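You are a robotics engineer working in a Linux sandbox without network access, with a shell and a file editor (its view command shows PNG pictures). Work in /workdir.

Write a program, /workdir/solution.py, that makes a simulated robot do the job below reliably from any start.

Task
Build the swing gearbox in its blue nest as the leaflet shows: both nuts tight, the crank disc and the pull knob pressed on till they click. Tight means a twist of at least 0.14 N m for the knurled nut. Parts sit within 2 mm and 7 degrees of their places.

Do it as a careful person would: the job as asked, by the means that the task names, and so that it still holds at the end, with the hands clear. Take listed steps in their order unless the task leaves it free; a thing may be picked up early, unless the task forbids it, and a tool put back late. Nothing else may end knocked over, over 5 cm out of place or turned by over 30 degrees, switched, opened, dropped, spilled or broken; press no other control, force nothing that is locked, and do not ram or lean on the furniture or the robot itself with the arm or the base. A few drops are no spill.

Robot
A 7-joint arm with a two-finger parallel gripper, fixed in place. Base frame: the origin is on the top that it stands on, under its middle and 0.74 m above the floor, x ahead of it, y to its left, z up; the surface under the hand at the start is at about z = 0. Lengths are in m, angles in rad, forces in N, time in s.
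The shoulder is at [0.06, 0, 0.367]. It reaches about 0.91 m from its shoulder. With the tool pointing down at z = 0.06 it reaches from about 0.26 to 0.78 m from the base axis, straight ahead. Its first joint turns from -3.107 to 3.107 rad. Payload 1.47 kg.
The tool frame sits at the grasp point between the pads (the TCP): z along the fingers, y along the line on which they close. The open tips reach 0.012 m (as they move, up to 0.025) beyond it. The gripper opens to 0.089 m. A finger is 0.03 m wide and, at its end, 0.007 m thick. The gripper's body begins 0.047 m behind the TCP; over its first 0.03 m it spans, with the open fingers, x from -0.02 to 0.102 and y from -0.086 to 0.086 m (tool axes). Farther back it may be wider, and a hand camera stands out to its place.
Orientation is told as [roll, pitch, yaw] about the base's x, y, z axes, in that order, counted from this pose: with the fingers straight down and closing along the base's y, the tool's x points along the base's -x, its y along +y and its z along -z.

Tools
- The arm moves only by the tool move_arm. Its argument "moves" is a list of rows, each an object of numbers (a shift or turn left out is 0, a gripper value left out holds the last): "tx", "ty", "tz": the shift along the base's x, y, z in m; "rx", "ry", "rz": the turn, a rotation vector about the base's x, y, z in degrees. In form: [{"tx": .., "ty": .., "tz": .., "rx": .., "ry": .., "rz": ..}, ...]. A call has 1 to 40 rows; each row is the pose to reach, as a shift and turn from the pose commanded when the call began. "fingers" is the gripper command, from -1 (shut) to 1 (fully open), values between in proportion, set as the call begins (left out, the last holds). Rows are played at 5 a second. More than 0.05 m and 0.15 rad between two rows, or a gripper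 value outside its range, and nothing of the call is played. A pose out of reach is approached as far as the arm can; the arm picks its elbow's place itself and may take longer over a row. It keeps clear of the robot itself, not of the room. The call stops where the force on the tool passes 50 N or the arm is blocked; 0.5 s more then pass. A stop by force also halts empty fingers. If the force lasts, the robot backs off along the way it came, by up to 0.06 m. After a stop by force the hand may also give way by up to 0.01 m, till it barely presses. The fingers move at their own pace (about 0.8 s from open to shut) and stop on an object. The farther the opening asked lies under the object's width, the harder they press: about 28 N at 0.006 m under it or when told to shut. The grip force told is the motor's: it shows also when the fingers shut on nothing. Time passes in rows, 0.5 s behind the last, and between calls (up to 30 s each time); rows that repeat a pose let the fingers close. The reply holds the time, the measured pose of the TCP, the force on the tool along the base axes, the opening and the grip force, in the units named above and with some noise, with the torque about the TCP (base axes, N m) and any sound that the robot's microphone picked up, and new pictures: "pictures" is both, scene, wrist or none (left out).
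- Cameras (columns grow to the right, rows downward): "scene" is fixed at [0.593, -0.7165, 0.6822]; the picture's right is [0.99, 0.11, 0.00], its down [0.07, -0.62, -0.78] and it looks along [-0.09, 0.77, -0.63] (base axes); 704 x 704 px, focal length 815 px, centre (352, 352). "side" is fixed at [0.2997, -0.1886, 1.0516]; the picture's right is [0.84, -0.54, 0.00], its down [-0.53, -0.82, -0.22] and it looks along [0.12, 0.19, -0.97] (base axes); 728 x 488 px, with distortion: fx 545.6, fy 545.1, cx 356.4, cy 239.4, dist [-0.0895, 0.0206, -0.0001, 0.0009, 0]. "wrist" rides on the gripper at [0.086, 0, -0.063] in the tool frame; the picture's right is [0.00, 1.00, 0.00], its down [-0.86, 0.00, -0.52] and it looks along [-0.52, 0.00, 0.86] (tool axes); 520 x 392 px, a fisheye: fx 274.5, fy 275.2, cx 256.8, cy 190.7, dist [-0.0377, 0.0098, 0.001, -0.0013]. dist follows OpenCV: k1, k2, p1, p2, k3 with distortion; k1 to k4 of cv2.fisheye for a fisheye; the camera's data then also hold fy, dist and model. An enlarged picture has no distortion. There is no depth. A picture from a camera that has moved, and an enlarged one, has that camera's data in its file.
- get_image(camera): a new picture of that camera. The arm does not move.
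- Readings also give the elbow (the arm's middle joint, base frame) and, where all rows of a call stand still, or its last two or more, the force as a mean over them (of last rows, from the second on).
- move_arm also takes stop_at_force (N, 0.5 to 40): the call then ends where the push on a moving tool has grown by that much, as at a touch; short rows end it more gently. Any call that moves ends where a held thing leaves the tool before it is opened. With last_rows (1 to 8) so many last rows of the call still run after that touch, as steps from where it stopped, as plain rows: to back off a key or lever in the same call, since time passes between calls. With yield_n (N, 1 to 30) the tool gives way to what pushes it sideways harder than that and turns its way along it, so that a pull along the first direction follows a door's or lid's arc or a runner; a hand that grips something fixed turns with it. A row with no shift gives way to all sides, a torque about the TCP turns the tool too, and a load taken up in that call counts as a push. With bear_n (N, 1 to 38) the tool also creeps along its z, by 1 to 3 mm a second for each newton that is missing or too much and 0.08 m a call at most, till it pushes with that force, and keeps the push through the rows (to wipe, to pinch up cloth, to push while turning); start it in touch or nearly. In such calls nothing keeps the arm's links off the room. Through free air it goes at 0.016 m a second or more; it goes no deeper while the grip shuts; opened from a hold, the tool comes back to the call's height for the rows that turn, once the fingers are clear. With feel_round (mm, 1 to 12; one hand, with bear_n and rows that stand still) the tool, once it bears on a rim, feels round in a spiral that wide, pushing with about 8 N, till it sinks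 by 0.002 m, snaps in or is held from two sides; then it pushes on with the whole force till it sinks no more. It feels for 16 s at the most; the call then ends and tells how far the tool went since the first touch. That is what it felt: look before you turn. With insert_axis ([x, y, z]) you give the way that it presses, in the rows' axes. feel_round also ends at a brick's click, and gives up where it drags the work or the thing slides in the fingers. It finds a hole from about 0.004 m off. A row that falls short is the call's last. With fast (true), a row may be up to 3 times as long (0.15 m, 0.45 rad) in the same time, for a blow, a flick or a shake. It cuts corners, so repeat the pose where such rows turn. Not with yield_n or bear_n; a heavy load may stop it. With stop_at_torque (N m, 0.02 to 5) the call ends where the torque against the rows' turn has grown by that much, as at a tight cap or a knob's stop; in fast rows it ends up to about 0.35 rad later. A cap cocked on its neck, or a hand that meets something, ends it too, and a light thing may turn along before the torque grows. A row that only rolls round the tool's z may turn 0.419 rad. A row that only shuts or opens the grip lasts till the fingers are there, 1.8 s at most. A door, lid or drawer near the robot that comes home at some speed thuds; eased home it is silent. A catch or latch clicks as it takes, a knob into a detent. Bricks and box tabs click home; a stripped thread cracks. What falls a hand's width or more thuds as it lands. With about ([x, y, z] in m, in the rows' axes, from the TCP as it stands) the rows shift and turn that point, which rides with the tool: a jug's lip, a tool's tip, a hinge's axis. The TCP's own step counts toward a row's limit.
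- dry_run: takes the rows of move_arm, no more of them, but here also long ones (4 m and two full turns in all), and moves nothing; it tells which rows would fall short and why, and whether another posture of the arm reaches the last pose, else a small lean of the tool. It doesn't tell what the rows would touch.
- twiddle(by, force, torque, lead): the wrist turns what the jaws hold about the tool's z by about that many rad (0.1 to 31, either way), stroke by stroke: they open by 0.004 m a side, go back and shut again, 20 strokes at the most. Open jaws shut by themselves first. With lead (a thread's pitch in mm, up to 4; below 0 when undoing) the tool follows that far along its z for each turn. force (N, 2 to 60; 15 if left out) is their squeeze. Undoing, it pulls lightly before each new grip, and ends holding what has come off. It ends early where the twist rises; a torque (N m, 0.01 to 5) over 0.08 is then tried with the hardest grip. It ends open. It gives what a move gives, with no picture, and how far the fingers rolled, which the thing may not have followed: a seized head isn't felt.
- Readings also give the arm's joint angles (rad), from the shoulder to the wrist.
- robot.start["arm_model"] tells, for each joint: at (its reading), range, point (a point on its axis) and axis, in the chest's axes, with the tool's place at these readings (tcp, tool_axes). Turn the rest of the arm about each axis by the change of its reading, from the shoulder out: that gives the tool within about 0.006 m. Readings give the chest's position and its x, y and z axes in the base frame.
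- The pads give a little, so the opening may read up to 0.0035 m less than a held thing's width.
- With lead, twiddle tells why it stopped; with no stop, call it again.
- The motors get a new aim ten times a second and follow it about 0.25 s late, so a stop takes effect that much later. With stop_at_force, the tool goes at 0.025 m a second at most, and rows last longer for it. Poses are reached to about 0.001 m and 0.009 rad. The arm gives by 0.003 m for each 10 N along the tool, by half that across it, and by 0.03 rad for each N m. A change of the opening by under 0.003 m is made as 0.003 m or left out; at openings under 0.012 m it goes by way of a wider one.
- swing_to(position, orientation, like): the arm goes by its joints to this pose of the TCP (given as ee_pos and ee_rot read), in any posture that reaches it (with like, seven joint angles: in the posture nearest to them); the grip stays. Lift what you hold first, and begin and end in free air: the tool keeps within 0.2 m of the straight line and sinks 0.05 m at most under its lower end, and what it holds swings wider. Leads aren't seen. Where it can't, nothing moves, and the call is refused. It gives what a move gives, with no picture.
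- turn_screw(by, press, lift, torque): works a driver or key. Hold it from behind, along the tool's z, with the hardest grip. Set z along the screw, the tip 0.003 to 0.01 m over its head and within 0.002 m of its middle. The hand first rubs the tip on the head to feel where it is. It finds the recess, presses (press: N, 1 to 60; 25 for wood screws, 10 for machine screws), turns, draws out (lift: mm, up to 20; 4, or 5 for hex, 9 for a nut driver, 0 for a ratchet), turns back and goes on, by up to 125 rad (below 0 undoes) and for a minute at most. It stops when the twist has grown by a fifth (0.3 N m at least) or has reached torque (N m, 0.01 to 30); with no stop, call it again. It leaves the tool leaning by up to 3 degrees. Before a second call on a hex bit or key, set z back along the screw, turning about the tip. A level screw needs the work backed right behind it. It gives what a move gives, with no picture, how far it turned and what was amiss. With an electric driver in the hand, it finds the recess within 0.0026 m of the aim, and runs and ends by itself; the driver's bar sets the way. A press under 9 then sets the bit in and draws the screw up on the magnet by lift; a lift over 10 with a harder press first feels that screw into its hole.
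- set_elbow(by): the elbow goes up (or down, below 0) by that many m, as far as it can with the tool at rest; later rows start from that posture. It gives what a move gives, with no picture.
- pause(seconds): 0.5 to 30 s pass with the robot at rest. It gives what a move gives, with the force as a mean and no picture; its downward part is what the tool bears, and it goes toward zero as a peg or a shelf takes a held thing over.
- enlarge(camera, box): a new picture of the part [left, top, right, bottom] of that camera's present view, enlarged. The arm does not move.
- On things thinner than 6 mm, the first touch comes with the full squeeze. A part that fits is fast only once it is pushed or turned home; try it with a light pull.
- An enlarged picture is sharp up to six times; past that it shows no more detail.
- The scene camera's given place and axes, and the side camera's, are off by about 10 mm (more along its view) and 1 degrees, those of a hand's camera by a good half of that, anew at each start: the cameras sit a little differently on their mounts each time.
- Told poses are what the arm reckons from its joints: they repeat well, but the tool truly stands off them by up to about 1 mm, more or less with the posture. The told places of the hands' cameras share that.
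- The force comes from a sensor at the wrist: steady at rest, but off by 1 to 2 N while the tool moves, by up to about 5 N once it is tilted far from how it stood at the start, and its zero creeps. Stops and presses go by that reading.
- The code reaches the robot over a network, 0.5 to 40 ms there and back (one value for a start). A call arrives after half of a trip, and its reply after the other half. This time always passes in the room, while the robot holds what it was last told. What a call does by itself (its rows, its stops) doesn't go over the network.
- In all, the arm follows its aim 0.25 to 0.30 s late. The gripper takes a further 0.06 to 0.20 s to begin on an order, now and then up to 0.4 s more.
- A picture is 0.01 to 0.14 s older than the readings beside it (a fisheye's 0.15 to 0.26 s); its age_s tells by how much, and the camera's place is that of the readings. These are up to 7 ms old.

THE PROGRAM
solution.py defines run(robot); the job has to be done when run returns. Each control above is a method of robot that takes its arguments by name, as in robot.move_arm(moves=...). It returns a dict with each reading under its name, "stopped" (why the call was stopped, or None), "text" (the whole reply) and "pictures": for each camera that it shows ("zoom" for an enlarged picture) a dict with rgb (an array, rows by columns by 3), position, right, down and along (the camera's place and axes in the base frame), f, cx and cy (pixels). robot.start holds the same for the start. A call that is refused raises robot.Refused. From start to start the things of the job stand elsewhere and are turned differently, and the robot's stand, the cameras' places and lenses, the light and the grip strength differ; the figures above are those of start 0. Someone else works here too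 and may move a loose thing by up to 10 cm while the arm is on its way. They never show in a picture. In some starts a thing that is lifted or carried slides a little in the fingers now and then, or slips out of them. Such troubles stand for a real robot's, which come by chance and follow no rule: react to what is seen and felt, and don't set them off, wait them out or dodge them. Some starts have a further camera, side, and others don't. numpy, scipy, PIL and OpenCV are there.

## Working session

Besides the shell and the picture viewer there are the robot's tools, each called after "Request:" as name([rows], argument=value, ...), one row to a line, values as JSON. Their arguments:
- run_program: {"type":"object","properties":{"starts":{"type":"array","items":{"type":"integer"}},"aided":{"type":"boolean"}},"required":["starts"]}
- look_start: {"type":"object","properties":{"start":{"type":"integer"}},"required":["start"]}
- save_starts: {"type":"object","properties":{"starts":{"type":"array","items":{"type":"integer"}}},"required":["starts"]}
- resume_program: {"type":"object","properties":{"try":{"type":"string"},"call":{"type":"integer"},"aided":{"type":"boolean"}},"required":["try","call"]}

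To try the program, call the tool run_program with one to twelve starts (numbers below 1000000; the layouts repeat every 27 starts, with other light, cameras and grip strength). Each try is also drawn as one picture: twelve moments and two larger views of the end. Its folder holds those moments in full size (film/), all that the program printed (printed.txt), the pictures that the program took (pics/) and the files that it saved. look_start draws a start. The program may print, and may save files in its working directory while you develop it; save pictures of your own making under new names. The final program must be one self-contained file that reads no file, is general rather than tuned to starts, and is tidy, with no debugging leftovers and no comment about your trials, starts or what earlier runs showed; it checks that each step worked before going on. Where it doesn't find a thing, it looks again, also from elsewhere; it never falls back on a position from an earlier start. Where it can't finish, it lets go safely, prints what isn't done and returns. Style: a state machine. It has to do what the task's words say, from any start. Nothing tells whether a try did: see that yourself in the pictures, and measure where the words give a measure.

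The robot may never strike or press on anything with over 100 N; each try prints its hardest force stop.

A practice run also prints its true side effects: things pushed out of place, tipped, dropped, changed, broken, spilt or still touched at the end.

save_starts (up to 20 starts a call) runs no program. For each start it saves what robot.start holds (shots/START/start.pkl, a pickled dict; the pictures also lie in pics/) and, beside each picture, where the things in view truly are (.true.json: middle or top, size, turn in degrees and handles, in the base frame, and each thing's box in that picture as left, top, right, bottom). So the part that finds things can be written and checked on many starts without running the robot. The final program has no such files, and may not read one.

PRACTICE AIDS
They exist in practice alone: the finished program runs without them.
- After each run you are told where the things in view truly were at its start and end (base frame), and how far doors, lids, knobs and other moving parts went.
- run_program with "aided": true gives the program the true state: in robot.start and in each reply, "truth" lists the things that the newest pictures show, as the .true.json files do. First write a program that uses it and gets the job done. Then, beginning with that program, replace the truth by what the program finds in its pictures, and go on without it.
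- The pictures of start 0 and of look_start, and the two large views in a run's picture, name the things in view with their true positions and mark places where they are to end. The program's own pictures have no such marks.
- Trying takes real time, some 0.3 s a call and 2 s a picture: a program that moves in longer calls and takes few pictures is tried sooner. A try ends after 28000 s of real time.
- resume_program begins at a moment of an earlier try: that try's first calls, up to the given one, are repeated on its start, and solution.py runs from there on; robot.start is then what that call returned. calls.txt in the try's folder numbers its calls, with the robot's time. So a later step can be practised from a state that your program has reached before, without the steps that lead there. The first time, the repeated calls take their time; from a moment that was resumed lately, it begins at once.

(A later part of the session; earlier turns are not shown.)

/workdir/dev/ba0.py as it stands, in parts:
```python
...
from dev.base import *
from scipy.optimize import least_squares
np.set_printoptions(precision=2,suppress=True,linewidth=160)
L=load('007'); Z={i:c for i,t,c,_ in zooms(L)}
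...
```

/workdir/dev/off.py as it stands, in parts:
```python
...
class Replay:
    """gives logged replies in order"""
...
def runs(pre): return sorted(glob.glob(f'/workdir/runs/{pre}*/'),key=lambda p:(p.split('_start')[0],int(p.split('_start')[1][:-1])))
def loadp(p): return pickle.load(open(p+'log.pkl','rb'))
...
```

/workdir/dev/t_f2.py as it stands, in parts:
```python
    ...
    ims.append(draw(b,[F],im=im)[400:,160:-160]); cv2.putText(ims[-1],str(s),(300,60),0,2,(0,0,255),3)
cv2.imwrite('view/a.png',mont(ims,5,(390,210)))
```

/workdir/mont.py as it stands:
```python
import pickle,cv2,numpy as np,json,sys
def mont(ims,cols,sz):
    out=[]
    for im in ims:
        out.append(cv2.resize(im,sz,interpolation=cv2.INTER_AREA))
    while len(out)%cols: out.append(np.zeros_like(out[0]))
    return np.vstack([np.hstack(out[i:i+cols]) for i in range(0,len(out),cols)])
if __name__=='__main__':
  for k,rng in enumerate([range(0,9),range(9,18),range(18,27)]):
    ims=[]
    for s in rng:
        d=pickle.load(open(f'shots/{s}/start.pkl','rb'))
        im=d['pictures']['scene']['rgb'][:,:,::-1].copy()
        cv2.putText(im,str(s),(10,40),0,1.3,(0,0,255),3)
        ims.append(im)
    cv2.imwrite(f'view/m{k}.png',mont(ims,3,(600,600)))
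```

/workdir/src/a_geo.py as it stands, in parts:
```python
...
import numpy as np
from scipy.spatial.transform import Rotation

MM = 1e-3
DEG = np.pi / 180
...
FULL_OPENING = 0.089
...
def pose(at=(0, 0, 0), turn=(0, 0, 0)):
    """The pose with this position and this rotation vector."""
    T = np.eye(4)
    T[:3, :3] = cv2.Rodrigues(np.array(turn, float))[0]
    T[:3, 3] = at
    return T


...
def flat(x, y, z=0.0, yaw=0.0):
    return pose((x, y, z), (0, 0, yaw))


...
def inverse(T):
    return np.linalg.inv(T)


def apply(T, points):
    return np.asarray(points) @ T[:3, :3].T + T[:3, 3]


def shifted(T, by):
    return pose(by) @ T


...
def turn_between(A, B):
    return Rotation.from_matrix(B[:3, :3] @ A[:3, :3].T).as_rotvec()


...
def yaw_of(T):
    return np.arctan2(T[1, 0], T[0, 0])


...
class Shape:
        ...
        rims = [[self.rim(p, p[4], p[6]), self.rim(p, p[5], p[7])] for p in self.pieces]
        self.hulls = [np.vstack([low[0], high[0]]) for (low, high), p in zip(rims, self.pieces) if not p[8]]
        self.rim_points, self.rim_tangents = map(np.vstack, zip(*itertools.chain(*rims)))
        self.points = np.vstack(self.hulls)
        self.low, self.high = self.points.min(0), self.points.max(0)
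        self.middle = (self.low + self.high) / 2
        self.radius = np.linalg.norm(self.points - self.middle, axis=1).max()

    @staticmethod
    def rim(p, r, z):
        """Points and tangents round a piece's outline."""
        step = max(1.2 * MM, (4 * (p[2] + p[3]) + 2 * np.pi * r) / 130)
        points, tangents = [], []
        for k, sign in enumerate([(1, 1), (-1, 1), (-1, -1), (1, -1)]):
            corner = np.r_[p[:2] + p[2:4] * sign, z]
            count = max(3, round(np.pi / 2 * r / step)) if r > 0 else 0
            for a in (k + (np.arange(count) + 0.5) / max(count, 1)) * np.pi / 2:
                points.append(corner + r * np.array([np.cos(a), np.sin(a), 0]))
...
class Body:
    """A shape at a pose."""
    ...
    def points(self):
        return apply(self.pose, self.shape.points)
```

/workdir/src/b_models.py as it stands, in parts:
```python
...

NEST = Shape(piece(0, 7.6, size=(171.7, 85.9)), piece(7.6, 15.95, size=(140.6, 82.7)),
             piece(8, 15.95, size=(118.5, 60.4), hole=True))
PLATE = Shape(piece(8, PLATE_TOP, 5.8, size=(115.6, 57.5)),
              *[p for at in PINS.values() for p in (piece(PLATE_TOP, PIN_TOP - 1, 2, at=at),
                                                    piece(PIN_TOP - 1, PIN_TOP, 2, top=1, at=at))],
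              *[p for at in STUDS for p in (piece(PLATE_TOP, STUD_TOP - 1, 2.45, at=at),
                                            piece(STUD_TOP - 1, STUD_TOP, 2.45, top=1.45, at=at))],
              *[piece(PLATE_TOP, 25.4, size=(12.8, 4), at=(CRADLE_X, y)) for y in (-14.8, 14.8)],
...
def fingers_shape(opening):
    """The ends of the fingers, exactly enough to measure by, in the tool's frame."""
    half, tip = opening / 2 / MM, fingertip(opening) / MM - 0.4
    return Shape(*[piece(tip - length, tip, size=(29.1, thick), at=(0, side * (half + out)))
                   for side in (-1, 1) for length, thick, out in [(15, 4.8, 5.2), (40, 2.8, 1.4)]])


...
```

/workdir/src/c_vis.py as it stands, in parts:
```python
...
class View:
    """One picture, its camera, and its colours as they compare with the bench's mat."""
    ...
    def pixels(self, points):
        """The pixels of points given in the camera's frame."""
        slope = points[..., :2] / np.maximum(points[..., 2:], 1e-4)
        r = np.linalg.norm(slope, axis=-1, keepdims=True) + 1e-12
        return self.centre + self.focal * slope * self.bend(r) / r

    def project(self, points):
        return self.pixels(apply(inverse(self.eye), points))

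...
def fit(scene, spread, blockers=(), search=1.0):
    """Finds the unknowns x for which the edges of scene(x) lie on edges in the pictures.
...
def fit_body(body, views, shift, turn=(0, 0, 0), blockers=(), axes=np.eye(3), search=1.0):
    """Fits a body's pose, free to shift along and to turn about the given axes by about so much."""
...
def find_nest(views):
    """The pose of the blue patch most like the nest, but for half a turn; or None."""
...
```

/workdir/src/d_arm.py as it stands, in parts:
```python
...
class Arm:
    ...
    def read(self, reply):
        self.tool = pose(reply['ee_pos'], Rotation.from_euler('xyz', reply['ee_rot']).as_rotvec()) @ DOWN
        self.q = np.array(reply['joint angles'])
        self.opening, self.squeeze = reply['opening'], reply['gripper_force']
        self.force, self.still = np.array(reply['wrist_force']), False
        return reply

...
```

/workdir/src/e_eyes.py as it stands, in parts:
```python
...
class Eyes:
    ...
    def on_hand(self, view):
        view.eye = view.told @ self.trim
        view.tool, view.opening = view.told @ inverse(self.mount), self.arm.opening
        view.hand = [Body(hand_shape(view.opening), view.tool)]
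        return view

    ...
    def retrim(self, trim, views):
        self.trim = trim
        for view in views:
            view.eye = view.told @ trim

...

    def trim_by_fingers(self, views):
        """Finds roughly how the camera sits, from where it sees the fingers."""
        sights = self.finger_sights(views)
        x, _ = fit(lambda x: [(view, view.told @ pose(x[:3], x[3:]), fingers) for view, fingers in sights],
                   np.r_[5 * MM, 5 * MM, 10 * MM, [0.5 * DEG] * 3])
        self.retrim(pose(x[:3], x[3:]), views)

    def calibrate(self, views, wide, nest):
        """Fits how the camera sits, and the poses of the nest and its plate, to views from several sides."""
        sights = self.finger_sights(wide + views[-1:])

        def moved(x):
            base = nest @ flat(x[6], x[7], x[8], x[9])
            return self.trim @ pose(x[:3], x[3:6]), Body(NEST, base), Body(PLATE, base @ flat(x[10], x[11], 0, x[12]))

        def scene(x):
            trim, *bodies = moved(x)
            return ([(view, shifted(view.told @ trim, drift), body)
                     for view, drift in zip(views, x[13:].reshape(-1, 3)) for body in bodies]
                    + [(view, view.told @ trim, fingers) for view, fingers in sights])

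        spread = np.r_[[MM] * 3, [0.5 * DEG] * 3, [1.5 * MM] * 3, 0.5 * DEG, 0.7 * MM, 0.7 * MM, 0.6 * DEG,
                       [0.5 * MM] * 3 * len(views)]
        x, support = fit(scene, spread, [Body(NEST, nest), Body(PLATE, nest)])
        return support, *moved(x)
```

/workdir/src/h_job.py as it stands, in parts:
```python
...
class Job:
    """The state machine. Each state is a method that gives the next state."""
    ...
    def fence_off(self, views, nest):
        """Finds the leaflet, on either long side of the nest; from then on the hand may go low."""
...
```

Request:
run_program(starts=[30,34,37,40,41,42,43,45,48,52,33,35], aided=true)

```text
start 30: the program ran to its end; ended at 61 s after 66 calls; force stops 0; side effects: none; picture: runs/011_start30/film.png
truly, at the start (base frame, m): crank gear middle [0.356, 0.399, 0.017], turned -80.0 degrees; idler gear middle [0.27, 0.407, 0.01], turned 132.0 degrees; worm gear middle [0.183, 0.457, 0.018], turned -171.0 degrees; steel worm middle [0.105, 0.392, 0.006], turned -159.0 degrees; gearbox cover middle [0.607, 0.417, 0.014], turned -23.0 degrees; knurled nut middle [0.509, 0.285, 0.006], turned -176.0 degrees; knurled nut middle [0.301, 0.22, 0.006], turned -22.0 degrees; crank disc middle [0.513, 0.208, 0.009], turned 137.0 degrees; pull knob middle [0.468, 0.274, 0.01], turned -165.0 degrees; gearbox plate middle [0.336, 0.302, 0.028], turned 0.0 degrees; gearbox leaflet middle [0.351, 0.589, 0.133], turned 0.0 degrees
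truly, at the end (base frame, m): crank gear middle [0.356, 0.399, 0.017], turned -80.0 degrees; idler gear middle [0.27, 0.407, 0.01], turned 132.0 degrees; worm gear middle [0.183, 0.457, 0.018], turned -171.0 degrees; steel worm middle [0.105, 0.392, 0.006], turned -159.0 degrees; gearbox cover middle [0.607, 0.417, 0.014], turned -23.0 degrees; knurled nut middle [0.509, 0.285, 0.006], turned -176.0 degrees; knurled nut middle [0.301, 0.22, 0.006], turned -22.0 degrees; crank disc middle [0.513, 0.208, 0.009], turned 137.0 degrees; pull knob middle [0.468, 0.274, 0.01], turned -165.0 degrees; gearbox plate middle [0.336, 0.302, 0.028], turned 0.0 degrees; gearbox leaflet middle [0.351, 0.589, 0.133], turned 0.0 degrees
trim [-0.0043  3.4966  6.9445] [-0.1527 -0.0921  0.5409] 0.6702277419031242 [ 0.3354  0.3012 -0.0018] -0.11929049327129174
PART knurled nut [0.301 0.22  0.006]
PART pull knob [0.468 0.274 0.01 ]
PART knurled nut [0.509 0.285 0.006]
PART crank disc [0.513 0.208 0.009]
PART gearbox cover [0.607 0.417 0.014]
PART crank gear [0.356 0.399 0.017]
PART idler gear [0.27  0.407 0.01 ]
PART worm gear [0.183 0.457 0.018]
PART steel worm [0.105 0.392 0.006]

start 34: the program ran to its end; ended at 63 s after 67 calls; force stops 0; side effects: none; picture: runs/011_start34/film.png
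truly, at the start (base frame, m): crank gear middle [0.302, -0.116, 0.017], turned 162.0 degrees; idler gear middle [0.376, -0.007, 0.01], turned -20.0 degrees; worm gear middle [0.177, 0.165, 0.018], turned 92.0 degrees; steel worm middle [0.222, -0.315, 0.01], turned -1.0 degrees; gearbox cover middle [0.04, -0.527, 0.014], turned 156.0 degrees; knurled nut middle [0.327, -0.258, 0.006], turned 28.0 degrees; knurled nut middle [0.273, -0.422, 0.006], turned -36.0 degrees; crank disc middle [-0.024, -0.209, 0.009], turned -171.0 degrees; pull knob middle [0.123, -0.437, 0.01], turned -84.0 degrees; gearbox leaflet middle [0.473, -0.284, 0.133], turned -93.0 degrees; gearbox plate middle [0.202, -0.218, 0.028], turned -96.0 degrees
truly, at the end (base frame, m): crank gear middle [0.302, -0.116, 0.017], turned 162.0 degrees; idler gear middle [0.376, -0.007, 0.01], turned -20.0 degrees; worm gear middle [0.177, 0.165, 0.018], turned 92.0 degrees; steel worm middle [0.222, -0.315, 0.01], turned -1.0 degrees; gearbox cover middle [0.04, -0.527, 0.014], turned 156.0 degrees; knurled nut middle [0.327, -0.258, 0.006], turned 28.0 degrees; knurled nut middle [0.273, -0.422, 0.006], turned -36.0 degrees; crank disc middle [-0.024, -0.209, 0.009], turned -171.0 degrees; pull knob middle [0.123, -0.437, 0.01], turned -84.0 degrees; gearbox plate middle [0.202, -0.218, 0.028], turned -96.0 degrees; gearbox leaflet middle [0.473, -0.284, 0.133], turned -93.0 degrees
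trim [-4.9581  1.2955  2.6498] [-0.1849 -0.4028 -0.0809] 0.6617900414347668 [ 0.2028 -0.2177 -0.0015] -95.93035743935131
PART steel worm [ 0.222 -0.315  0.01 ]
PART knurled nut [ 0.327 -0.258  0.006]
PART crank gear [ 0.302 -0.116  0.017]
PART idler gear [ 0.376 -0.007  0.01 ]
PART worm gear [0.177 0.165 0.018]
PART crank disc [-0.024 -0.209  0.009]
PART pull knob [ 0.123 -0.437  0.01 ]
PART gearbox cover [ 0.04  -0.527  0.014]
PART knurled nut [ 0.273 -0.422  0.006]

start 37: the program ran to its end; ended at 59 s after 67 calls; force stops 0; side effects: none; picture: runs/011_start37/film.png
truly, at the start (base frame, m): crank gear middle [0.102, 0.35, 0.023], turned -130.0 degrees; idler gear middle [0.315, 0.22, 0.01], turned 50.0 degrees; worm gear middle [0.364, 0.175, 0.018], turned -94.0 degrees; steel worm middle [0.199, 0.376, 0.004], turned -155.0 degrees; gearbox cover middle [0.456, -0.141, 0.014], turned 80.0 degrees; knurled nut middle [0.386, 0.013, 0.006], turned 40.0 degrees; knurled nut middle [0.439, 0.056, 0.006], turned 104.0 degrees; crank disc middle [0.336, -0.007, 0.009], turned 154.0 degrees; pull knob middle [0.487, 0.038, 0.01], turned -10.0 degrees; gearbox leaflet middle [0.437, 0.337, 0.133], turned -39.0 degrees; gearbox plate middle [0.244, 0.136, 0.028], turned -41.0 degrees
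truly, at the end (base frame, m): crank gear middle [0.102, 0.35, 0.023], turned -130.0 degrees; idler gear middle [0.315, 0.22, 0.01], turned 50.0 degrees; worm gear middle [0.364, 0.175, 0.018], turned -94.0 degrees; steel worm middle [0.199, 0.376, 0.004], turned -155.0 degrees; gearbox cover middle [0.456, -0.141, 0.014], turned 80.0 degrees; knurled nut middle [0.386, 0.013, 0.006], turned 40.0 degrees; knurled nut middle [0.439, 0.056, 0.006], turned 104.0 degrees; crank disc middle [0.336, -0.007, 0.009], turned 154.0 degrees; pull knob middle [0.487, 0.038, 0.01], turned -10.0 degrees; gearbox plate middle [0.244, 0.136, 0.028], turned -41.0 degrees; gearbox leaflet middle [0.437, 0.337, 0.133], turned -39.0 degrees
trim [-6.8351 -2.2089  5.4481] [ 0.0453 -0.296  -0.0165] 0.6757901305845905 [ 0.2439  0.136  -0.001 ] -40.68328917292948
PART idler gear [0.315 0.22  0.01 ]
PART worm gear [0.364 0.175 0.018]
PART knurled nut [0.439 0.056 0.006]
PART pull knob [0.487 0.038 0.01 ]
PART knurled nut [0.386 0.013 0.006]
PART crank disc [ 0.336 -0.007  0.009]
PART gearbox cover [ 0.456 -0.141  0.014]
PART steel worm [0.199 0.376 0.004]
PART crank gear [0.102 0.35  0.023]

start 40: the program ran to its end; ended at 62 s after 66 calls; force stops 0; side effects: none; picture: runs/011_start40/film.png
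truly, at the start (base frame, m): crank gear middle [0.895, -0.032, 0.017], turned -18.0 degrees; idler gear middle [0.755, -0.036, 0.01], turned 125.0 degrees; worm gear middle [0.637, 0.046, 0.018], turned -88.0 degrees; steel worm middle [0.629, 0.203, 0.004], turned 59.0 degrees; gearbox cover middle [0.428, 0.08, 0.014], turned -115.0 degrees; knurled nut middle [0.66, 0.268, 0.006], turned 163.0 degrees; knurled nut middle [0.58, 0.27, 0.006], turned -4.0 degrees; crank disc middle [0.74, 0.235, 0.009], turned -3.0 degrees; pull knob middle [0.592, 0.07, 0.01], turned 12.0 degrees; gearbox leaflet middle [0.76, -0.199, 0.133], turned 177.0 degrees
truly, at the end (base frame, m): crank gear middle [0.895, -0.032, 0.017], turned -18.0 degrees; idler gear middle [0.755, -0.036, 0.01], turned 125.0 degrees; worm gear middle [0.637, 0.046, 0.018], turned -88.0 degrees; steel worm middle [0.629, 0.203, 0.004], turned 59.0 degrees; gearbox cover middle [0.428, 0.08, 0.014], turned -115.0 degrees; knurled nut middle [0.66, 0.268, 0.006], turned 163.0 degrees; knurled nut middle [0.58, 0.27, 0.006], turned -4.0 degrees; crank disc middle [0.74, 0.235, 0.009], turned -3.0 degrees; pull knob middle [0.592, 0.07, 0.01], turned 12.0 degrees; gearbox plate middle [0.773, 0.079, 0.028], turned 177.0 degrees; gearbox leaflet middle [0.76, -0.199, 0.133], turned 177.0 degrees
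trim [-1.8041  2.9946 -4.7968] [-0.24   -0.3405 -0.2234] 0.494558037874064 [ 0.7741  0.0742 -0.001 ] 177.02872614593164
PART idler gear [ 0.755 -0.036  0.01 ]
PART crank gear [ 0.895 -0.032  0.017]
PART worm gear [0.637 0.046 0.018]
PART pull knob [0.592 0.07  0.01 ]
PART steel worm [0.629 0.203 0.004]
PART knurled nut [0.66  0.268 0.006]
PART knurled nut [0.58  0.27  0.006]
PART crank disc [0.74  0.235 0.009]
PART gearbox cover [0.428 0.08  0.014]

start 41: the program ran to its end; ended at 61 s after 66 calls; force stops 0; side effects: none; picture: runs/011_start41/film.png
truly, at the start (base frame, m): crank gear middle [0.111, 0.349, 0.021], turned -122.0 degrees; idler gear middle [0.367, 0.361, 0.01], turned 24.0 degrees; worm gear middle [0.465, 0.364, 0.018], turned 38.0 degrees; steel worm middle [0.251, 0.347, 0.004], turned -87.0 degrees; gearbox cover middle [0.533, 0.159, 0.014], turned -60.0 degrees; knurled nut middle [0.613, 0.256, 0.006], turned -14.0 degrees; knurled nut middle [0.396, 0.057, 0.006], turned 146.0 degrees; crank disc middle [0.671, 0.002, 0.009], turned 115.0 degrees; pull knob middle [0.519, 0.303, 0.01], turned 34.0 degrees; gearbox plate middle [0.359, 0.237, 0.028], turned -5.0 degrees
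truly, at the end (base frame, m): crank gear middle [0.111, 0.349, 0.021], turned -122.0 degrees; idler gear middle [0.367, 0.361, 0.01], turned 24.0 degrees; worm gear middle [0.465, 0.364, 0.018], turned 38.0 degrees; steel worm middle [0.251, 0.347, 0.004], turned -87.0 degrees; gearbox cover middle [0.533, 0.159, 0.014], turned -60.0 degrees; knurled nut middle [0.613, 0.256, 0.006], turned -14.0 degrees; knurled nut middle [0.396, 0.057, 0.006], turned 146.0 degrees; crank disc middle [0.671, 0.002, 0.009], turned 115.0 degrees; pull knob middle [0.519, 0.303, 0.01], turned 34.0 degrees; gearbox plate middle [0.359, 0.237, 0.028], turned -5.0 degrees; gearbox leaflet middle [0.351, 0.522, 0.133], turned -5.0 degrees
trim [-2.3434  1.1734  6.8183] [-0.6358 -0.0403  0.0038] 0.6717067697953476 [ 0.3585  0.2369 -0.0016] -4.957117872015502
PART idler gear [0.367 0.361 0.01 ]
PART worm gear [0.465 0.364 0.018]
PART pull knob [0.519 0.303 0.01 ]
PART knurled nut [0.613 0.256 0.006]
PART gearbox cover [0.533 0.159 0.014]
PART knurled nut [0.396 0.057 0.006]
PART crank disc [0.671 0.002 0.009]
PART steel worm [0.251 0.347 0.004]
PART crank gear [0.111 0.349 0.021]

start 42: the program ran to its end; ended at 56 s after 66 calls; force stops 0; side effects: none; picture: runs/011_start42/film.png
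truly, at the start (base frame, m): crank gear middle [0.021, 0.315, 0.017], turned 110.0 degrees; idler gear middle [0.164, 0.404, 0.01], turned -87.0 degrees; worm gear middle [0.257, 0.296, 0.018], turned -113.0 degrees; steel worm middle [0.299, 0.218, 0.004], turned 74.0 degrees; gearbox cover middle [0.386, 0.173, 0.014], turned -6.0 degrees; knurled nut middle [0.337, 0.28, 0.006], turned 34.0 degrees; knurled nut middle [0.43, -0.069, 0.006], turned 116.0 degrees; crank disc middle [0.319, 0.012, 0.009], turned -7.0 degrees; pull knob middle [0.487, -0.106, 0.01], turned -154.0 degrees; gearbox leaflet middle [0.479, 0.33, 0.133], turned -41.0 degrees; gearbox plate middle [0.264, 0.141, 0.028], turned -41.0 degrees
truly, at the end (base frame, m): crank gear middle [0.021, 0.315, 0.017], turned 110.0 degrees; idler gear middle [0.164, 0.404, 0.01], turned -87.0 degrees; worm gear middle [0.257, 0.296, 0.018], turned -113.0 degrees; steel worm middle [0.299, 0.218, 0.004], turned 74.0 degrees; gearbox cover middle [0.386, 0.173, 0.014], turned -6.0 degrees; knurled nut middle [0.337, 0.28, 0.006], turned 34.0 degrees; knurled nut middle [0.43, -0.069, 0.006], turned 116.0 degrees; crank disc middle [0.319, 0.012, 0.009], turned -7.0 degrees; pull knob middle [0.487, -0.106, 0.01], turned -154.0 degrees; gearbox plate middle [0.264, 0.141, 0.028], turned -41.0 degrees; gearbox leaflet middle [0.479, 0.33, 0.133], turned -41.0 degrees
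trim [-4.4325 -3.2944 -9.1706] [ 0.6102 -0.179  -0.3632] 0.6547012032665476 [ 0.2635  0.141  -0.0015] -41.17315107858517
PART steel worm [0.299 0.218 0.004]
PART knurled nut [0.337 0.28  0.006]
PART worm gear [0.257 0.296 0.018]
PART idler gear [0.164 0.404 0.01 ]
PART crank gear [0.021 0.315 0.017]
PART gearbox cover [0.386 0.173 0.014]
PART crank disc [0.319 0.012 0.009]
PART knurled nut [ 0.43  -0.069  0.006]
PART pull knob [ 0.487 -0.106  0.01 ]

start 43: the program ran to its end; ended at 59 s after 66 calls; force stops 0; side effects: none; picture: runs/011_start43/film.png
truly, at the start (base frame, m): crank gear middle [0.246, 0.405, 0.017], turned -36.0 degrees; idler gear middle [0.168, 0.421, 0.01], turned 96.0 degrees; worm gear middle [0.067, 0.34, 0.024], turned 74.0 degrees; steel worm middle [0.336, 0.447, 0.004], turned -97.0 degrees; gearbox cover middle [0.658, 0.356, 0.014], turned -135.0 degrees; knurled nut middle [0.332, 0.4, 0.006], turned -91.0 degrees; knurled nut middle [0.367, 0.375, 0.006], turned 5.0 degrees; crank disc middle [0.37, 0.2, 0.009], turned -96.0 degrees; pull knob middle [0.472, 0.265, 0.01], turned 66.0 degrees; gearbox plate middle [0.334, 0.287, 0.028], turned -1.0 degrees; gearbox leaflet middle [0.337, 0.566, 0.133], turned -1.0 degrees
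truly, at the end (base frame, m): crank gear middle [0.246, 0.405, 0.017], turned -36.0 degrees; idler gear middle [0.168, 0.421, 0.01], turned 96.0 degrees; worm gear middle [0.067, 0.34, 0.024], turned 74.0 degrees; steel worm middle [0.336, 0.447, 0.004], turned -97.0 degrees; gearbox cover middle [0.658, 0.356, 0.014], turned -135.0 degrees; knurled nut middle [0.332, 0.4, 0.006], turned -91.0 degrees; knurled nut middle [0.367, 0.375, 0.006], turned 5.0 degrees; crank disc middle [0.37, 0.2, 0.009], turned -96.0 degrees; pull knob middle [0.472, 0.265, 0.01], turned 66.0 degrees; gearbox plate middle [0.334, 0.287, 0.028], turned -1.0 degrees; gearbox leaflet middle [0.337, 0.566, 0.133], turned -1.0 degrees
trim [ 0.3048 -6.4723  1.5391] [-0.4947 -0.2641 -0.1216] 0.6440932846580771 [ 0.3342  0.2872 -0.0015] -0.6795931973107248
PART knurled nut [0.367 0.375 0.006]
PART knurled nut [0.332 0.4   0.006]
PART steel worm [0.336 0.447 0.004]
PART crank gear [0.246 0.405 0.017]
PART idler gear [0.168 0.421 0.01 ]
PART worm gear [0.067 0.34  0.024]
PART crank disc [0.37  0.2   0.009]
PART pull knob [0.472 0.265 0.01 ]
PART gearbox cover [0.658 0.356 0.014]

start 45: the program ran to its end; ended at 64 s after 66 calls; force stops 0; side effects: none; picture: runs/011_start45/film.png
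truly, at the start (base frame, m): crank gear middle [0.435, 0.009, 0.017], turned -45.0 degrees; idler gear middle [0.312, 0.116, 0.01], turned 82.0 degrees; worm gear middle [0.177, 0.208, 0.024], turned 40.0 degrees; steel worm middle [0.396, -0.163, 0.004], turned -121.0 degrees; gearbox cover middle [0.573, -0.209, 0.014], turned 92.0 degrees; knurled nut middle [0.43, -0.102, 0.006], turned 66.0 degrees; knurled nut middle [0.264, -0.178, 0.006], turned 72.0 degrees; crank disc middle [0.411, -0.282, 0.009], turned 14.0 degrees; pull knob middle [0.402, 0.075, 0.01], turned 15.0 degrees; gearbox leaflet middle [0.514, 0.196, 0.133], turned -52.0 degrees; gearbox plate middle [0.309, 0.011, 0.028], turned -49.0 degrees
truly, at the end (base frame, m): crank gear middle [0.435, 0.009, 0.017], turned -45.0 degrees; idler gear middle [0.312, 0.116, 0.01], turned 82.0 degrees; worm gear middle [0.177, 0.208, 0.024], turned 40.0 degrees; steel worm middle [0.396, -0.163, 0.004], turned -121.0 degrees; gearbox cover middle [0.573, -0.209, 0.014], turned 92.0 degrees; knurled nut middle [0.43, -0.102, 0.006], turned 66.0 degrees; knurled nut middle [0.264, -0.178, 0.006], turned 72.0 degrees; crank disc middle [0.411, -0.282, 0.009], turned 14.0 degrees; pull knob middle [0.402, 0.075, 0.01], turned 15.0 degrees; gearbox plate middle [0.309, 0.011, 0.028], turned -49.0 degrees; gearbox leaflet middle [0.514, 0.196, 0.133], turned -52.0 degrees
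trim [-4.3341  1.2753 -0.1779] [-0.1398  0.2902 -0.0031] 0.5974274750523992 [ 0.3089  0.0115 -0.0019] -48.56136095936512
PART pull knob [0.402 0.075 0.01 ]
PART crank gear [0.435 0.009 0.017]
PART knurled nut [ 0.43  -0.102  0.006]
PART steel worm [ 0.396 -0.163  0.004]
PART crank disc [ 0.411 -0.282  0.009]
PART gearbox cover [ 0.573 -0.209  0.014]
PART knurled nut [ 0.264 -0.178  0.006]
PART idler gear [0.312 0.116 0.01 ]
PART worm gear [0.177 0.208 0.024]

start 48: the program ran to its end; ended at 59 s after 66 calls; force stops 0; side effects: none; picture: runs/011_start48/film.png
truly, at the start (base frame, m): crank gear middle [0.509, 0.027, 0.017], turned -124.0 degrees; idler gear middle [0.178, 0.163, 0.01], turned 7.0 degrees; worm gear middle [0.377, 0.109, 0.024], turned -153.0 degrees; steel worm middle [0.296, 0.176, 0.01], turned -116.0 degrees; gearbox cover middle [0.574, -0.227, 0.014], turned -179.0 degrees; knurled nut middle [0.607, -0.112, 0.006], turned 14.0 degrees; knurled nut middle [0.631, -0.075, 0.006], turned 162.0 degrees; crank disc middle [0.561, -0.075, 0.009], turned -24.0 degrees; pull knob middle [0.561, -0.357, 0.01], turned 140.0 degrees; gearbox plate middle [0.448, -0.073, 0.028], turned -48.0 degrees
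truly, at the end (base frame, m): crank gear middle [0.509, 0.027, 0.017], turned -124.0 degrees; idler gear middle [0.178, 0.163, 0.01], turned 7.0 degrees; worm gear middle [0.377, 0.109, 0.024], turned -153.0 degrees; steel worm middle [0.296, 0.176, 0.01], turned -116.0 degrees; gearbox cover middle [0.574, -0.227, 0.014], turned -179.0 degrees; knurled nut middle [0.607, -0.112, 0.006], turned 14.0 degrees; knurled nut middle [0.631, -0.075, 0.006], turned 162.0 degrees; crank disc middle [0.561, -0.075, 0.009], turned -24.0 degrees; pull knob middle [0.561, -0.357, 0.01], turned 140.0 degrees; gearbox plate middle [0.448, -0.073, 0.028], turned -48.0 degrees; gearbox leaflet middle [0.642, 0.133, 0.133], turned -47.0 degrees
trim [  1.9633  -2.5667 -17.9199] [-0.0124  0.3774 -0.1191] 0.4721534122581886 [ 0.4498 -0.0712 -0.0006] -47.82484266735704
PART crank gear [0.509 0.027 0.017]
PART crank disc [ 0.561 -0.075  0.009]
PART knurled nut [ 0.607 -0.112  0.006]
PART knurled nut [ 0.631 -0.075  0.006]
PART gearbox cover [ 0.574 -0.227  0.014]
PART pull knob [ 0.561 -0.357  0.01 ]
PART worm gear [0.377 0.109 0.024]
PART steel worm [0.296 0.176 0.01 ]
PART idler gear [0.178 0.163 0.01 ]

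start 52: the program ran to its end; ended at 62 s after 70 calls; force stops 0; side effects: none; picture: runs/011_start52/film.png
truly, at the start (base frame, m): crank gear middle [0.413, 0.054, 0.017], turned -83.0 degrees; idler gear middle [0.412, -0.072, 0.01], turned 118.0 degrees; worm gear middle [0.363, -0.277, 0.018], turned 10.0 degrees; steel worm middle [0.245, 0.224, 0.004], turned 149.0 degrees; gearbox cover middle [0.367, -0.373, 0.014], turned 172.0 degrees; knurled nut middle [0.294, -0.304, 0.006], turned -154.0 degrees; knurled nut middle [0.462, -0.266, 0.006], turned 170.0 degrees; crank disc middle [0.501, -0.314, 0.009], turned -79.0 degrees; pull knob middle [0.254, -0.035, 0.01], turned -126.0 degrees; gearbox leaflet middle [0.597, -0.048, 0.133], turned -85.0 degrees; gearbox plate middle [0.32, -0.119, 0.028], turned -84.0 degrees
truly, at the end (base frame, m): crank gear middle [0.413, 0.054, 0.017], turned -83.0 degrees; idler gear middle [0.412, -0.072, 0.01], turned 118.0 degrees; worm gear middle [0.433, -0.331, 0.018], turned 12.0 degrees; steel worm middle [0.245, 0.224, 0.004], turned 149.0 degrees; gearbox cover middle [0.367, -0.373, 0.014], turned 172.0 degrees; knurled nut middle [0.294, -0.304, 0.006], turned -154.0 degrees; knurled nut middle [0.462, -0.266, 0.006], turned 170.0 degrees; crank disc middle [0.501, -0.314, 0.009], turned -79.0 degrees; pull knob middle [0.254, -0.035, 0.01], turned -126.0 degrees; gearbox plate middle [0.32, -0.119, 0.028], turned -84.0 degrees; gearbox leaflet middle [0.597, -0.048, 0.133], turned -85.0 degrees
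trim [-4.409  -6.5999  0.1349] [-0.2282 -0.0653 -0.3165] 0.5121580639202046 [ 0.3222 -0.1187 -0.0008] -83.61178489664854
PART idler gear [ 0.412 -0.072  0.01 ]
PART crank gear [0.413 0.054 0.017]
PART pull knob [ 0.254 -0.035  0.01 ]
PART worm gear [ 0.363 -0.277  0.018]
PART knurled nut [ 0.294 -0.304  0.006]
PART gearbox cover [ 0.367 -0.373  0.014]
PART knurled nut [ 0.462 -0.266  0.006]
PART crank disc [ 0.501 -0.314  0.009]
PART steel worm [0.245 0.224 0.004]

start 33: the program ran to its end; ended at 61 s after 66 calls; force stops 0; side effects: none; picture: runs/011_start33/film.png
truly, at the start (base frame, m): crank gear middle [0.242, 0.227, 0.017], turned -63.0 degrees; idler gear middle [0.132, 0.344, 0.01], turned 117.0 degrees; worm gear middle [0.221, 0.41, 0.018], turned -154.0 degrees; steel worm middle [0.369, -0.094, 0.004], turned 94.0 degrees; gearbox cover middle [0.43, -0.154, 0.014], turned 158.0 degrees; knurled nut middle [0.498, -0.094, 0.006], turned 132.0 degrees; knurled nut middle [0.318, -0.248, 0.006], turned -164.0 degrees; crank disc middle [0.399, -0.353, 0.009], turned 64.0 degrees; pull knob middle [0.391, -0.014, 0.01], turned -12.0 degrees; gearbox plate middle [0.267, 0.026, 0.028], turned -46.0 degrees; gearbox leaflet middle [0.476, 0.211, 0.133], turned -46.0 degrees
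truly, at the end (base frame, m): crank gear middle [0.242, 0.227, 0.017], turned -63.0 degrees; idler gear middle [0.132, 0.344, 0.01], turned 117.0 degrees; worm gear middle [0.221, 0.41, 0.018], turned -154.0 degrees; steel worm middle [0.369, -0.094, 0.004], turned 94.0 degrees; gearbox cover middle [0.43, -0.154, 0.014], turned 158.0 degrees; knurled nut middle [0.498, -0.094, 0.006], turned 132.0 degrees; knurled nut middle [0.318, -0.248, 0.006], turned -164.0 degrees; crank disc middle [0.399, -0.353, 0.009], turned 64.0 degrees; pull knob middle [0.391, -0.014, 0.01], turned -12.0 degrees; gearbox leaflet middle [0.476, 0.211, 0.133], turned -46.0 degrees; gearbox plate middle [0.267, 0.026, 0.028], turned -46.0 degrees
trim [-0.944  -0.617   0.6041] [-0.1554 -0.1033 -0.4248] 0.6657511897196007 [ 0.2675  0.0262 -0.0013] -46.32180932907137
PART pull knob [ 0.391 -0.014  0.01 ]
PART steel worm [ 0.369 -0.094  0.004]
PART gearbox cover [ 0.43  -0.154  0.014]
PART knurled nut [ 0.498 -0.094  0.006]
PART knurled nut [ 0.318 -0.248  0.006]
PART crank disc [ 0.399 -0.353  0.009]
PART crank gear [0.242 0.227 0.017]
PART idler gear [0.132 0.344 0.01 ]
PART worm gear [0.221 0.41  0.018]

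start 35: the program ran to its end; ended at 62 s after 71 calls; force stops 0; side effects: none; picture: runs/011_start35/film.png
truly, at the start (base frame, m): crank gear middle [0.345, -0.054, 0.017], turned 98.0 degrees; idler gear middle [0.271, -0.323, 0.01], turned -135.0 degrees; worm gear middle [0.39, 0.102, 0.018], turned -179.0 degrees; steel worm middle [0.21, -0.316, 0.004], turned -152.0 degrees; gearbox cover middle [0.305, -0.45, 0.014], turned -170.0 degrees; knurled nut middle [0.053, -0.285, 0.006], turned -108.0 degrees; knurled nut middle [0.173, -0.469, 0.006], turned 171.0 degrees; crank disc middle [0.285, -0.066, 0.009], turned 39.0 degrees; pull knob middle [0.037, -0.333, 0.01], turned 142.0 degrees; gearbox leaflet middle [0.49, -0.147, 0.133], turned -94.0 degrees; gearbox plate middle [0.204, -0.142, 0.028], turned -94.0 degrees
truly, at the end (base frame, m): crank gear middle [0.345, -0.054, 0.017], turned 98.0 degrees; idler gear middle [0.303, -0.237, 0.01], turned -127.0 degrees; worm gear middle [0.39, 0.102, 0.018], turned -179.0 degrees; steel worm middle [0.21, -0.316, 0.004], turned -152.0 degrees; gearbox cover middle [0.305, -0.45, 0.014], turned -170.0 degrees; knurled nut middle [0.053, -0.285, 0.006], turned -108.0 degrees; knurled nut middle [0.173, -0.469, 0.006], turned 171.0 degrees; crank disc middle [0.285, -0.066, 0.009], turned 39.0 degrees; pull knob middle [0.037, -0.333, 0.01], turned 142.0 degrees; gearbox plate middle [0.204, -0.142, 0.028], turned -94.0 degrees
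trim [-0.9032  0.2372  8.4913] [0.0293 0.5915 0.3509] 0.54828120923734 [ 0.2051 -0.1428 -0.0008] -94.42341131946363
PART crank disc [ 0.285 -0.066  0.009]
PART crank gear [ 0.345 -0.054  0.017]
PART worm gear [0.39  0.102 0.018]
PART idler gear [ 0.271 -0.323  0.01 ]
PART steel worm [ 0.21  -0.316  0.004]
PART knurled nut [ 0.173 -0.469  0.006]
PART gearbox cover [ 0.305 -0.45   0.014]
PART pull knob [ 0.037 -0.333  0.01 ]
PART knurled nut [ 0.053 -0.285  0.006]
```

```bash
cd /workdir; python - <<'E'
s=open('src/e_eyes.py').read()
s=s[:s.index('    @staticmethod\n    def finger_sights')]+'''    def trim_by_fingers(self, views):
        """Finds roughly how the camera sits, from where it sees the fingers."""
        sights = [(copy.copy(view), Body(fingers_shape(view.opening), view.tool)) for view in views]
        for view, _ in sights:
            view.hand = []
        x, _ = fit(lambda x: [(view, view.told @ pose(x[:3], x[3:]), fingers) for view, fingers in sights],
                   np.r_[5 * MM, 5 * MM, 10 * MM, [0.5 * DEG] * 3])
        self.retrim(pose(x[:3], x[3:]), views)

    def trim_by_nest(self, views, nests):
        """Refines how the camera sits so that the nest, as each view has it, is in one place; gives that place."""
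        tips = apply(inverse(self.mount), fingers_shape(FULL_OPENING).points[::25])
        corners, level = NEST.points[::40], flat(*nests[-1][:2, 3], 0, yaw_of(nests[-1]))
        spread = np.r_[[3 * MM] * 3, [0.6 * DEG] * 3, 0.01, 0.01, MM, 0.05, [0.5 * MM] * 3 * len(views)]

        def moved(x):
            return self.trim @ pose(x[:3], x[3:6]), level @ flat(*x[6:10])

        def misfit(u):
            trim, nest = moved(u * spread)
            errors = [self.lens.pixels(apply(inverse(trim), tips)) - self.lens.pixels(apply(inverse(self.trim), tips))]
            for view, seen, drift in zip(views, nests, (u * spread)[10:].reshape(-1, 3)):
                eye = shifted(view.told @ trim, drift)
                errors.append(view.pixels(apply(inverse(eye) @ nest, corners)) - view.project(apply(seen, corners)))
            return np.r_[u, np.vstack(errors).ravel()]

        trim, nest = moved(least_squares(misfit, 0 * spread).x * spread)
        self.retrim(trim, views)
        return nest
'''
open('src/e_eyes.py','w').write(s)
s=open('src/a_geo.py').read()
s=s.replace("from scipy.spatial.transform import Rotation","from scipy.optimize import least_squares\nfrom scipy.spatial.transform import Rotation")
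open('src/a_geo.py','w').write(s)
E
cat >> dev/off.py <<'E'
def views(L,eyes):
    V=[]
    for i,(n,k,r) in enumerate(L):
        if 'ee_pos' in r: eyes.arm.read(r)
        if n in('get_image','enlarge') and 'pictures' in r:
            cam=k['camera']; c=next(iter(r['pictures'].values()))
            v=eyes.on_hand(View(c,eyes.lens.mat)) if cam=='wrist' else View(c,eyes.first[cam].mat)
            v.i=i; v.tag=k.get('tag'); v.truth=r.get('truth'); V.append(v)
    return V
E
cat > dev/t_sv.py <<'E'
from dev.off import *
for p in runs('011'):
    L=loadp(p)[:20]; t=time.time()
    j=Job(Replay(L)); eyes=j.eyes
    V=views(L,eyes); wide=[V[0],V[2]]; close=[V[1],V[3],V[4]]
    eyes.trim_by_fingers([eyes.lens,*wide,V[4]]); eyes.retrim(eyes.trim,close); t0=eyes.trim
    N=[];S=[]
    for v in close:
        g=find_nest([v]) if v is not V[4] else N[-1]
        if N and g[:3,0]@N[0][:3,0]<0: g=g@flat(0,0,0,np.pi)
        b,s=fit_body(Body(NEST,g),[v],(4*MM,4*MM,3*MM),(0.6*DEG,0.6*DEG,2*DEG)); N.append(b.pose); S.append(s)
    nest=eyes.trim_by_nest(close,N)
    res=[]
    for v in close:
        b,s=fit_body(Body(NEST,nest),[v],(1*MM,1*MM,1*MM),(0.3*DEG,0.3*DEG,0.5*DEG)); res.append(np.r_[(b.pose[:3,3]-nest[:3,3])/MM,turn_between(nest,b.pose)/DEG,s])
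    P=[fit_body(Body(PLATE,nest@flat(0,0,0,a)),close,(0.7*MM,0.7*MM,0.2*MM),(0,0,0.6*DEG),[Body(NEST,nest)])[1] for a in(0,np.pi)]
    d=inverse(t0)@eyes.trim
    print(p[-8:-1],np.array(S),'d',d[:3,3]/MM,turn_between(pose(),d)/DEG,'nest',nest[:3,3]/MM,round(yaw_of(nest)/DEG,1),np.array(P)); print(np.array(res))
E
python -m dev.t_sv
```

```text
start30 [0.78 0.73 0.69] d [ 0.23  0.52 -0.29] [ 0.34 -0.1   0.04] nest [335.59 301.33  -1.47] 179.9 [0.36 0.6 ]
[[ 0.16 -0.22 -0.46 -0.07  0.02 -0.02  0.79]
 [-0.08 -0.01 -0.49  0.07  0.02  0.03  0.74]
 [-0.11  0.26 -0.03  0.09 -0.02 -0.02  0.69]]
start33 [0.79 0.7  0.65] d [ 0.27  0.35 -0.24] [ 0.22 -0.12  0.04] nest [267.49  26.06  -1.03] 133.6 [0.36 0.64]
[[ 0.06  0.27 -0.46  0.13 -0.14  0.04  0.78]
 [-0.04 -0.1  -0.61  0.05 -0.02  0.01  0.71]
 [-0.08 -0.2   0.15  0.03  0.05 -0.09  0.65]]
start34 [0.84 0.69 0.6 ] d [ 0.35  0.45 -0.33] [ 0.3  -0.17  0.04] nest [ 202.66 -217.76   -1.32] 84.1 [0.34 0.59]
[[ 0.39  0.09 -0.26  0.06 -0.02  0.05  0.84]
 [ 0.23 -0.01 -0.59  0.05  0.06  0.01  0.68]
 [-0.73 -0.05 -0.1   0.11 -0.06 -0.11  0.6 ]]
start35 [0.77 0.75 0.68] d [-0.    0.59 -0.38] [0.4  0.02 0.03] nest [ 202.9  -142.35   -0.72] 85.5 [0.37 0.68]
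[[ 0.34 -0.05 -0.56  0.03  0.04  0.05  0.77]
 [-0.07  0.12 -0.17  0.1  -0.18 -0.02  0.75]
 [-0.29 -0.05  0.09  0.03 -0.09 -0.08  0.68]]
start37 [0.81 0.78 0.66] d [ 0.28  0.26 -0.24] [ 0.19 -0.13  0.05] nest [243.89 135.94  -0.78] 139.2 [0.38 0.65]
[[-0.09  0.31 -0.43  0.06 -0.06 -0.    0.81]
 [ 0.    0.1  -0.12 -0.03  0.08 -0.01  0.78]
 [ 0.14 -0.4  -0.02 -0.04  0.15 -0.03  0.65]]
start40 [0.78 0.82 0.75] d [ 0.13  1.29 -0.59] [ 0.74 -0.05  0.02] nest [773.28  79.32  -1.08] 177.3 [0.61 0.36]
[[ 0.01  0.38 -0.27  0.07 -0.01  0.01  0.78]
 [ 0.19  0.03 -0.81  0.03 -0.12  0.02  0.82]
 [-0.   -0.47  0.01 -0.03 -0.08  0.    0.75]]
start41 [0.73 0.71 0.66] d [-0.01  0.5  -0.31] [0.33 0.01 0.01] nest [358.61 236.73  -1.25] 175.1 [0.37 0.64]
[[ 0.16  0.28 -0.73 -0.01  0.06  0.01  0.72]
 [ 0.16 -0.12 -0.41 -0.03  0.05  0.01  0.71]
 [-0.32 -0.09  0.11  0.02  0.1  -0.06  0.67]]
start42 [0.76 0.72 0.64] d [ 0.4   0.44 -0.36] [ 0.26 -0.15  0.07] nest [263.52 141.    -1.11] 138.8 [0.36 0.62]
[[ 0.22  0.25 -0.4   0.07 -0.1   0.02  0.76]
 [ 0.06  0.05 -0.51 -0.07  0.1  -0.03  0.71]
 [-0.25 -0.31  0.05  0.16 -0.01 -0.02  0.65]]
start43 [0.76 0.65 0.61] d [-0.16 -0.18 -0.01] [-0.09  0.07 -0.02] nest [334.41 287.08  -1.25] 179.4 [0.33 0.61]
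[[-0.04  0.29 -0.43 -0.03 -0.02  0.04  0.76]
 [ 0.06  0.13 -0.06  0.13  0.04 -0.02  0.66]
 [-0.03 -0.34 -0.21  0.1   0.1  -0.07  0.61]]
start45 [0.67 0.65 0.66] d [-0.13  0.68 -0.41] [0.42 0.09 0.02] nest [308.5   11.05  -1.4 ] 131.4 [0.36 0.62]
[[ 0.43  0.15 -0.61  0.16 -0.13  0.05  0.68]
 [ 0.05 -0.21 -0.44  0.06 -0.05  0.01  0.65]
 [-0.5   0.05  0.01  0.1   0.05 -0.09  0.66]]
start48 [0.67 0.63 0.6 ] d [-0.36  0.51 -0.42] [ 0.31  0.15 -0.03] nest [448.43 -72.8   -0.76] 132.3 [0.29 0.51]
[[ 0.36  0.06  0.05  0.19 -0.15 -0.    0.68]
 [ 0.09  0.   -0.8   0.12 -0.11  0.01  0.63]
 [-0.57 -0.16  0.17  0.09 -0.05 -0.04  0.6 ]]
start52 [0.73 0.67 0.6 ] d [-0.24  0.29 -0.24] [ 0.19  0.11 -0.03] nest [ 320.25 -119.24   -0.81] 96.5 [0.35 0.61]
[[ 0.24 -0.13 -0.24  0.04 -0.29  0.01  0.73]
 [ 0.07 -0.07 -0.53  0.03 -0.16 -0.01  0.67]
 [-0.36  0.21  0.17  0.03 -0.07 -0.04  0.6 ]]
```

```bash
cd /workdir; sed -i 's|fingertip(opening) / MM - 0.4|fingertip(opening) / MM - 1.2|' src/b_models.py; sed -i 's/size=(171.7, 85.9)/size=(171.4, 85.7)/; s/size=(140.6, 82.7)/size=(140.4, 82.5)/' src/b_models.py; python -m dev.t_sv | grep start | cut -c1-130
cat >> dev/off.py <<'E'
def calibrated(p):
    """job after an offline survey, and all its views"""
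    L=loadp(p); j=Job(Replay(L)); eyes=j.eyes
    V=views(L,eyes); wide=[V[0],V[2]]; close=[V[1],V[3],V[4]]
    eyes.trim_by_fingers([eyes.lens,*wide,V[4]]); eyes.retrim(eyes.trim,close); N=[]
    for v in close:
        g=find_nest([v]) if v is not V[4] else N[-1]
        if N and g[:3,0]@N[0][:3,0]<0: g=g@flat(0,0,0,np.pi)
        N.append(fit_body(Body(NEST,g),[v],(4*MM,4*MM,3*MM),(0.6*DEG,0.6*DEG,2*DEG))[0].pose)
    nest=eyes.trim_by_nest(close,N); eyes.retrim(eyes.trim,[v for v in V if hasattr(v,'tool')]+[eyes.lens])
    j.plate=max([fit_body(Body(PLATE,nest@flat(0,0,0,a)),close,(0.7*MM,0.7*MM,0.2*MM),(0,0,0.6*DEG),[Body(NEST,nest)]) for a in(0,np.pi)],key=lambda r:r[1])[0]
    if j.plate.pose[:3,0]@nest[:3,0]<0: nest=nest@flat(0,0,0,np.pi)
    j.nest=Body(NEST,nest); j.fence_off(wide,nest); j.overview=wide
    return j,V
E
cat > dev/t_show.py <<'E'
from dev.off import *
ims=[]
sel={30:['steel worm'],34:['steel worm'],37:['crank gear'],41:['crank gear'],42:['steel worm','gearbox cover'],43:['worm gear'],45:['worm gear'],48:['worm gear','steel worm'],52:['pull knob'],33:['steel worm'],40:['crank gear'],35:['worm gear','crank gear']}
for p in runs('011'):
    s=int(p.split('start')[1][:-1]); L=loadp(p)
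    for n,k,r in L:
        if 'tag' in k and k['tag'][0]['name'] in sel[s]:
            im=r['pictures']['zoom']['rgb'][:,:,::-1].copy(); t=k['tag'][0]
            cv2.putText(im,f"{s} {t['name']} {t['tilt']} {t['foot_top_z']}",(5,25),0,0.7,(0,0,255),2); ims.append(im)
cv2.imwrite('view/a.png',mont(ims,6,(330,330)))
E
python -m dev.t_show
```

```text
start30 [0.79 0.71 0.69] d [ 0.2   0.49 -0.25] [ 0.32 -0.09  0.03] nest [335.6  301.28  -0.48] 179.9 [0.36 0.6 ]
start33 [0.79 0.71 0.65] d [ 0.24  0.37 -0.19] [ 0.23 -0.11  0.03] nest [267.61  26.11  -0.09] 133.6 [0.36 0.65]
start34 [0.84 0.69 0.59] d [ 0.33  0.44 -0.28] [ 0.29 -0.16  0.03] nest [ 202.71 -217.79   -0.31] 84.1 [0.34 0.59]
start35 [0.76 0.75 0.68] d [-0.03  0.6  -0.34] [0.4  0.03 0.02] nest [ 203.15 -142.51    0.2 ] 85.5 [0.37 0.68]
start37 [0.82 0.79 0.66] d [ 0.25  0.25 -0.2 ] [ 0.18 -0.12  0.04] nest [243.91 136.04   0.2 ] 139.2 [0.38 0.64]
start40 [0.8  0.82 0.75] d [ 0.11  1.26 -0.55] [ 0.72 -0.04  0.02] nest [773.07  79.32  -0.11] 177.3 [0.61 0.36]
start41 [0.71 0.7  0.67] d [ 0.    0.48 -0.25] [0.31 0.01 0.01] nest [358.62 236.76  -0.26] 175.0 [0.37 0.64]
start42 [0.75 0.73 0.64] d [ 0.36  0.46 -0.31] [ 0.27 -0.14  0.07] nest [263.6  141.1   -0.17] 138.8 [0.37 0.63]
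start43 [0.74 0.65 0.6 ] d [-0.16 -0.17  0.05] [-0.09  0.07 -0.02] nest [334.44 287.12  -0.26] 179.4 [0.34 0.62]
start45 [0.66 0.64 0.66] d [-0.15  0.7  -0.34] [0.42 0.09 0.01] nest [308.59  11.1   -0.44] 131.4 [0.37 0.64]
start48 [0.67 0.62 0.59] d [-0.34  0.52 -0.34] [ 0.3   0.15 -0.03] nest [448.49 -72.77   0.23] 132.3 [0.3  0.51]
start52 [0.74 0.66 0.59] d [-0.23  0.28 -0.19] [ 0.18  0.1  -0.03] nest [ 320.3  -119.26    0.17] 96.5 [0.35 0.62]
```

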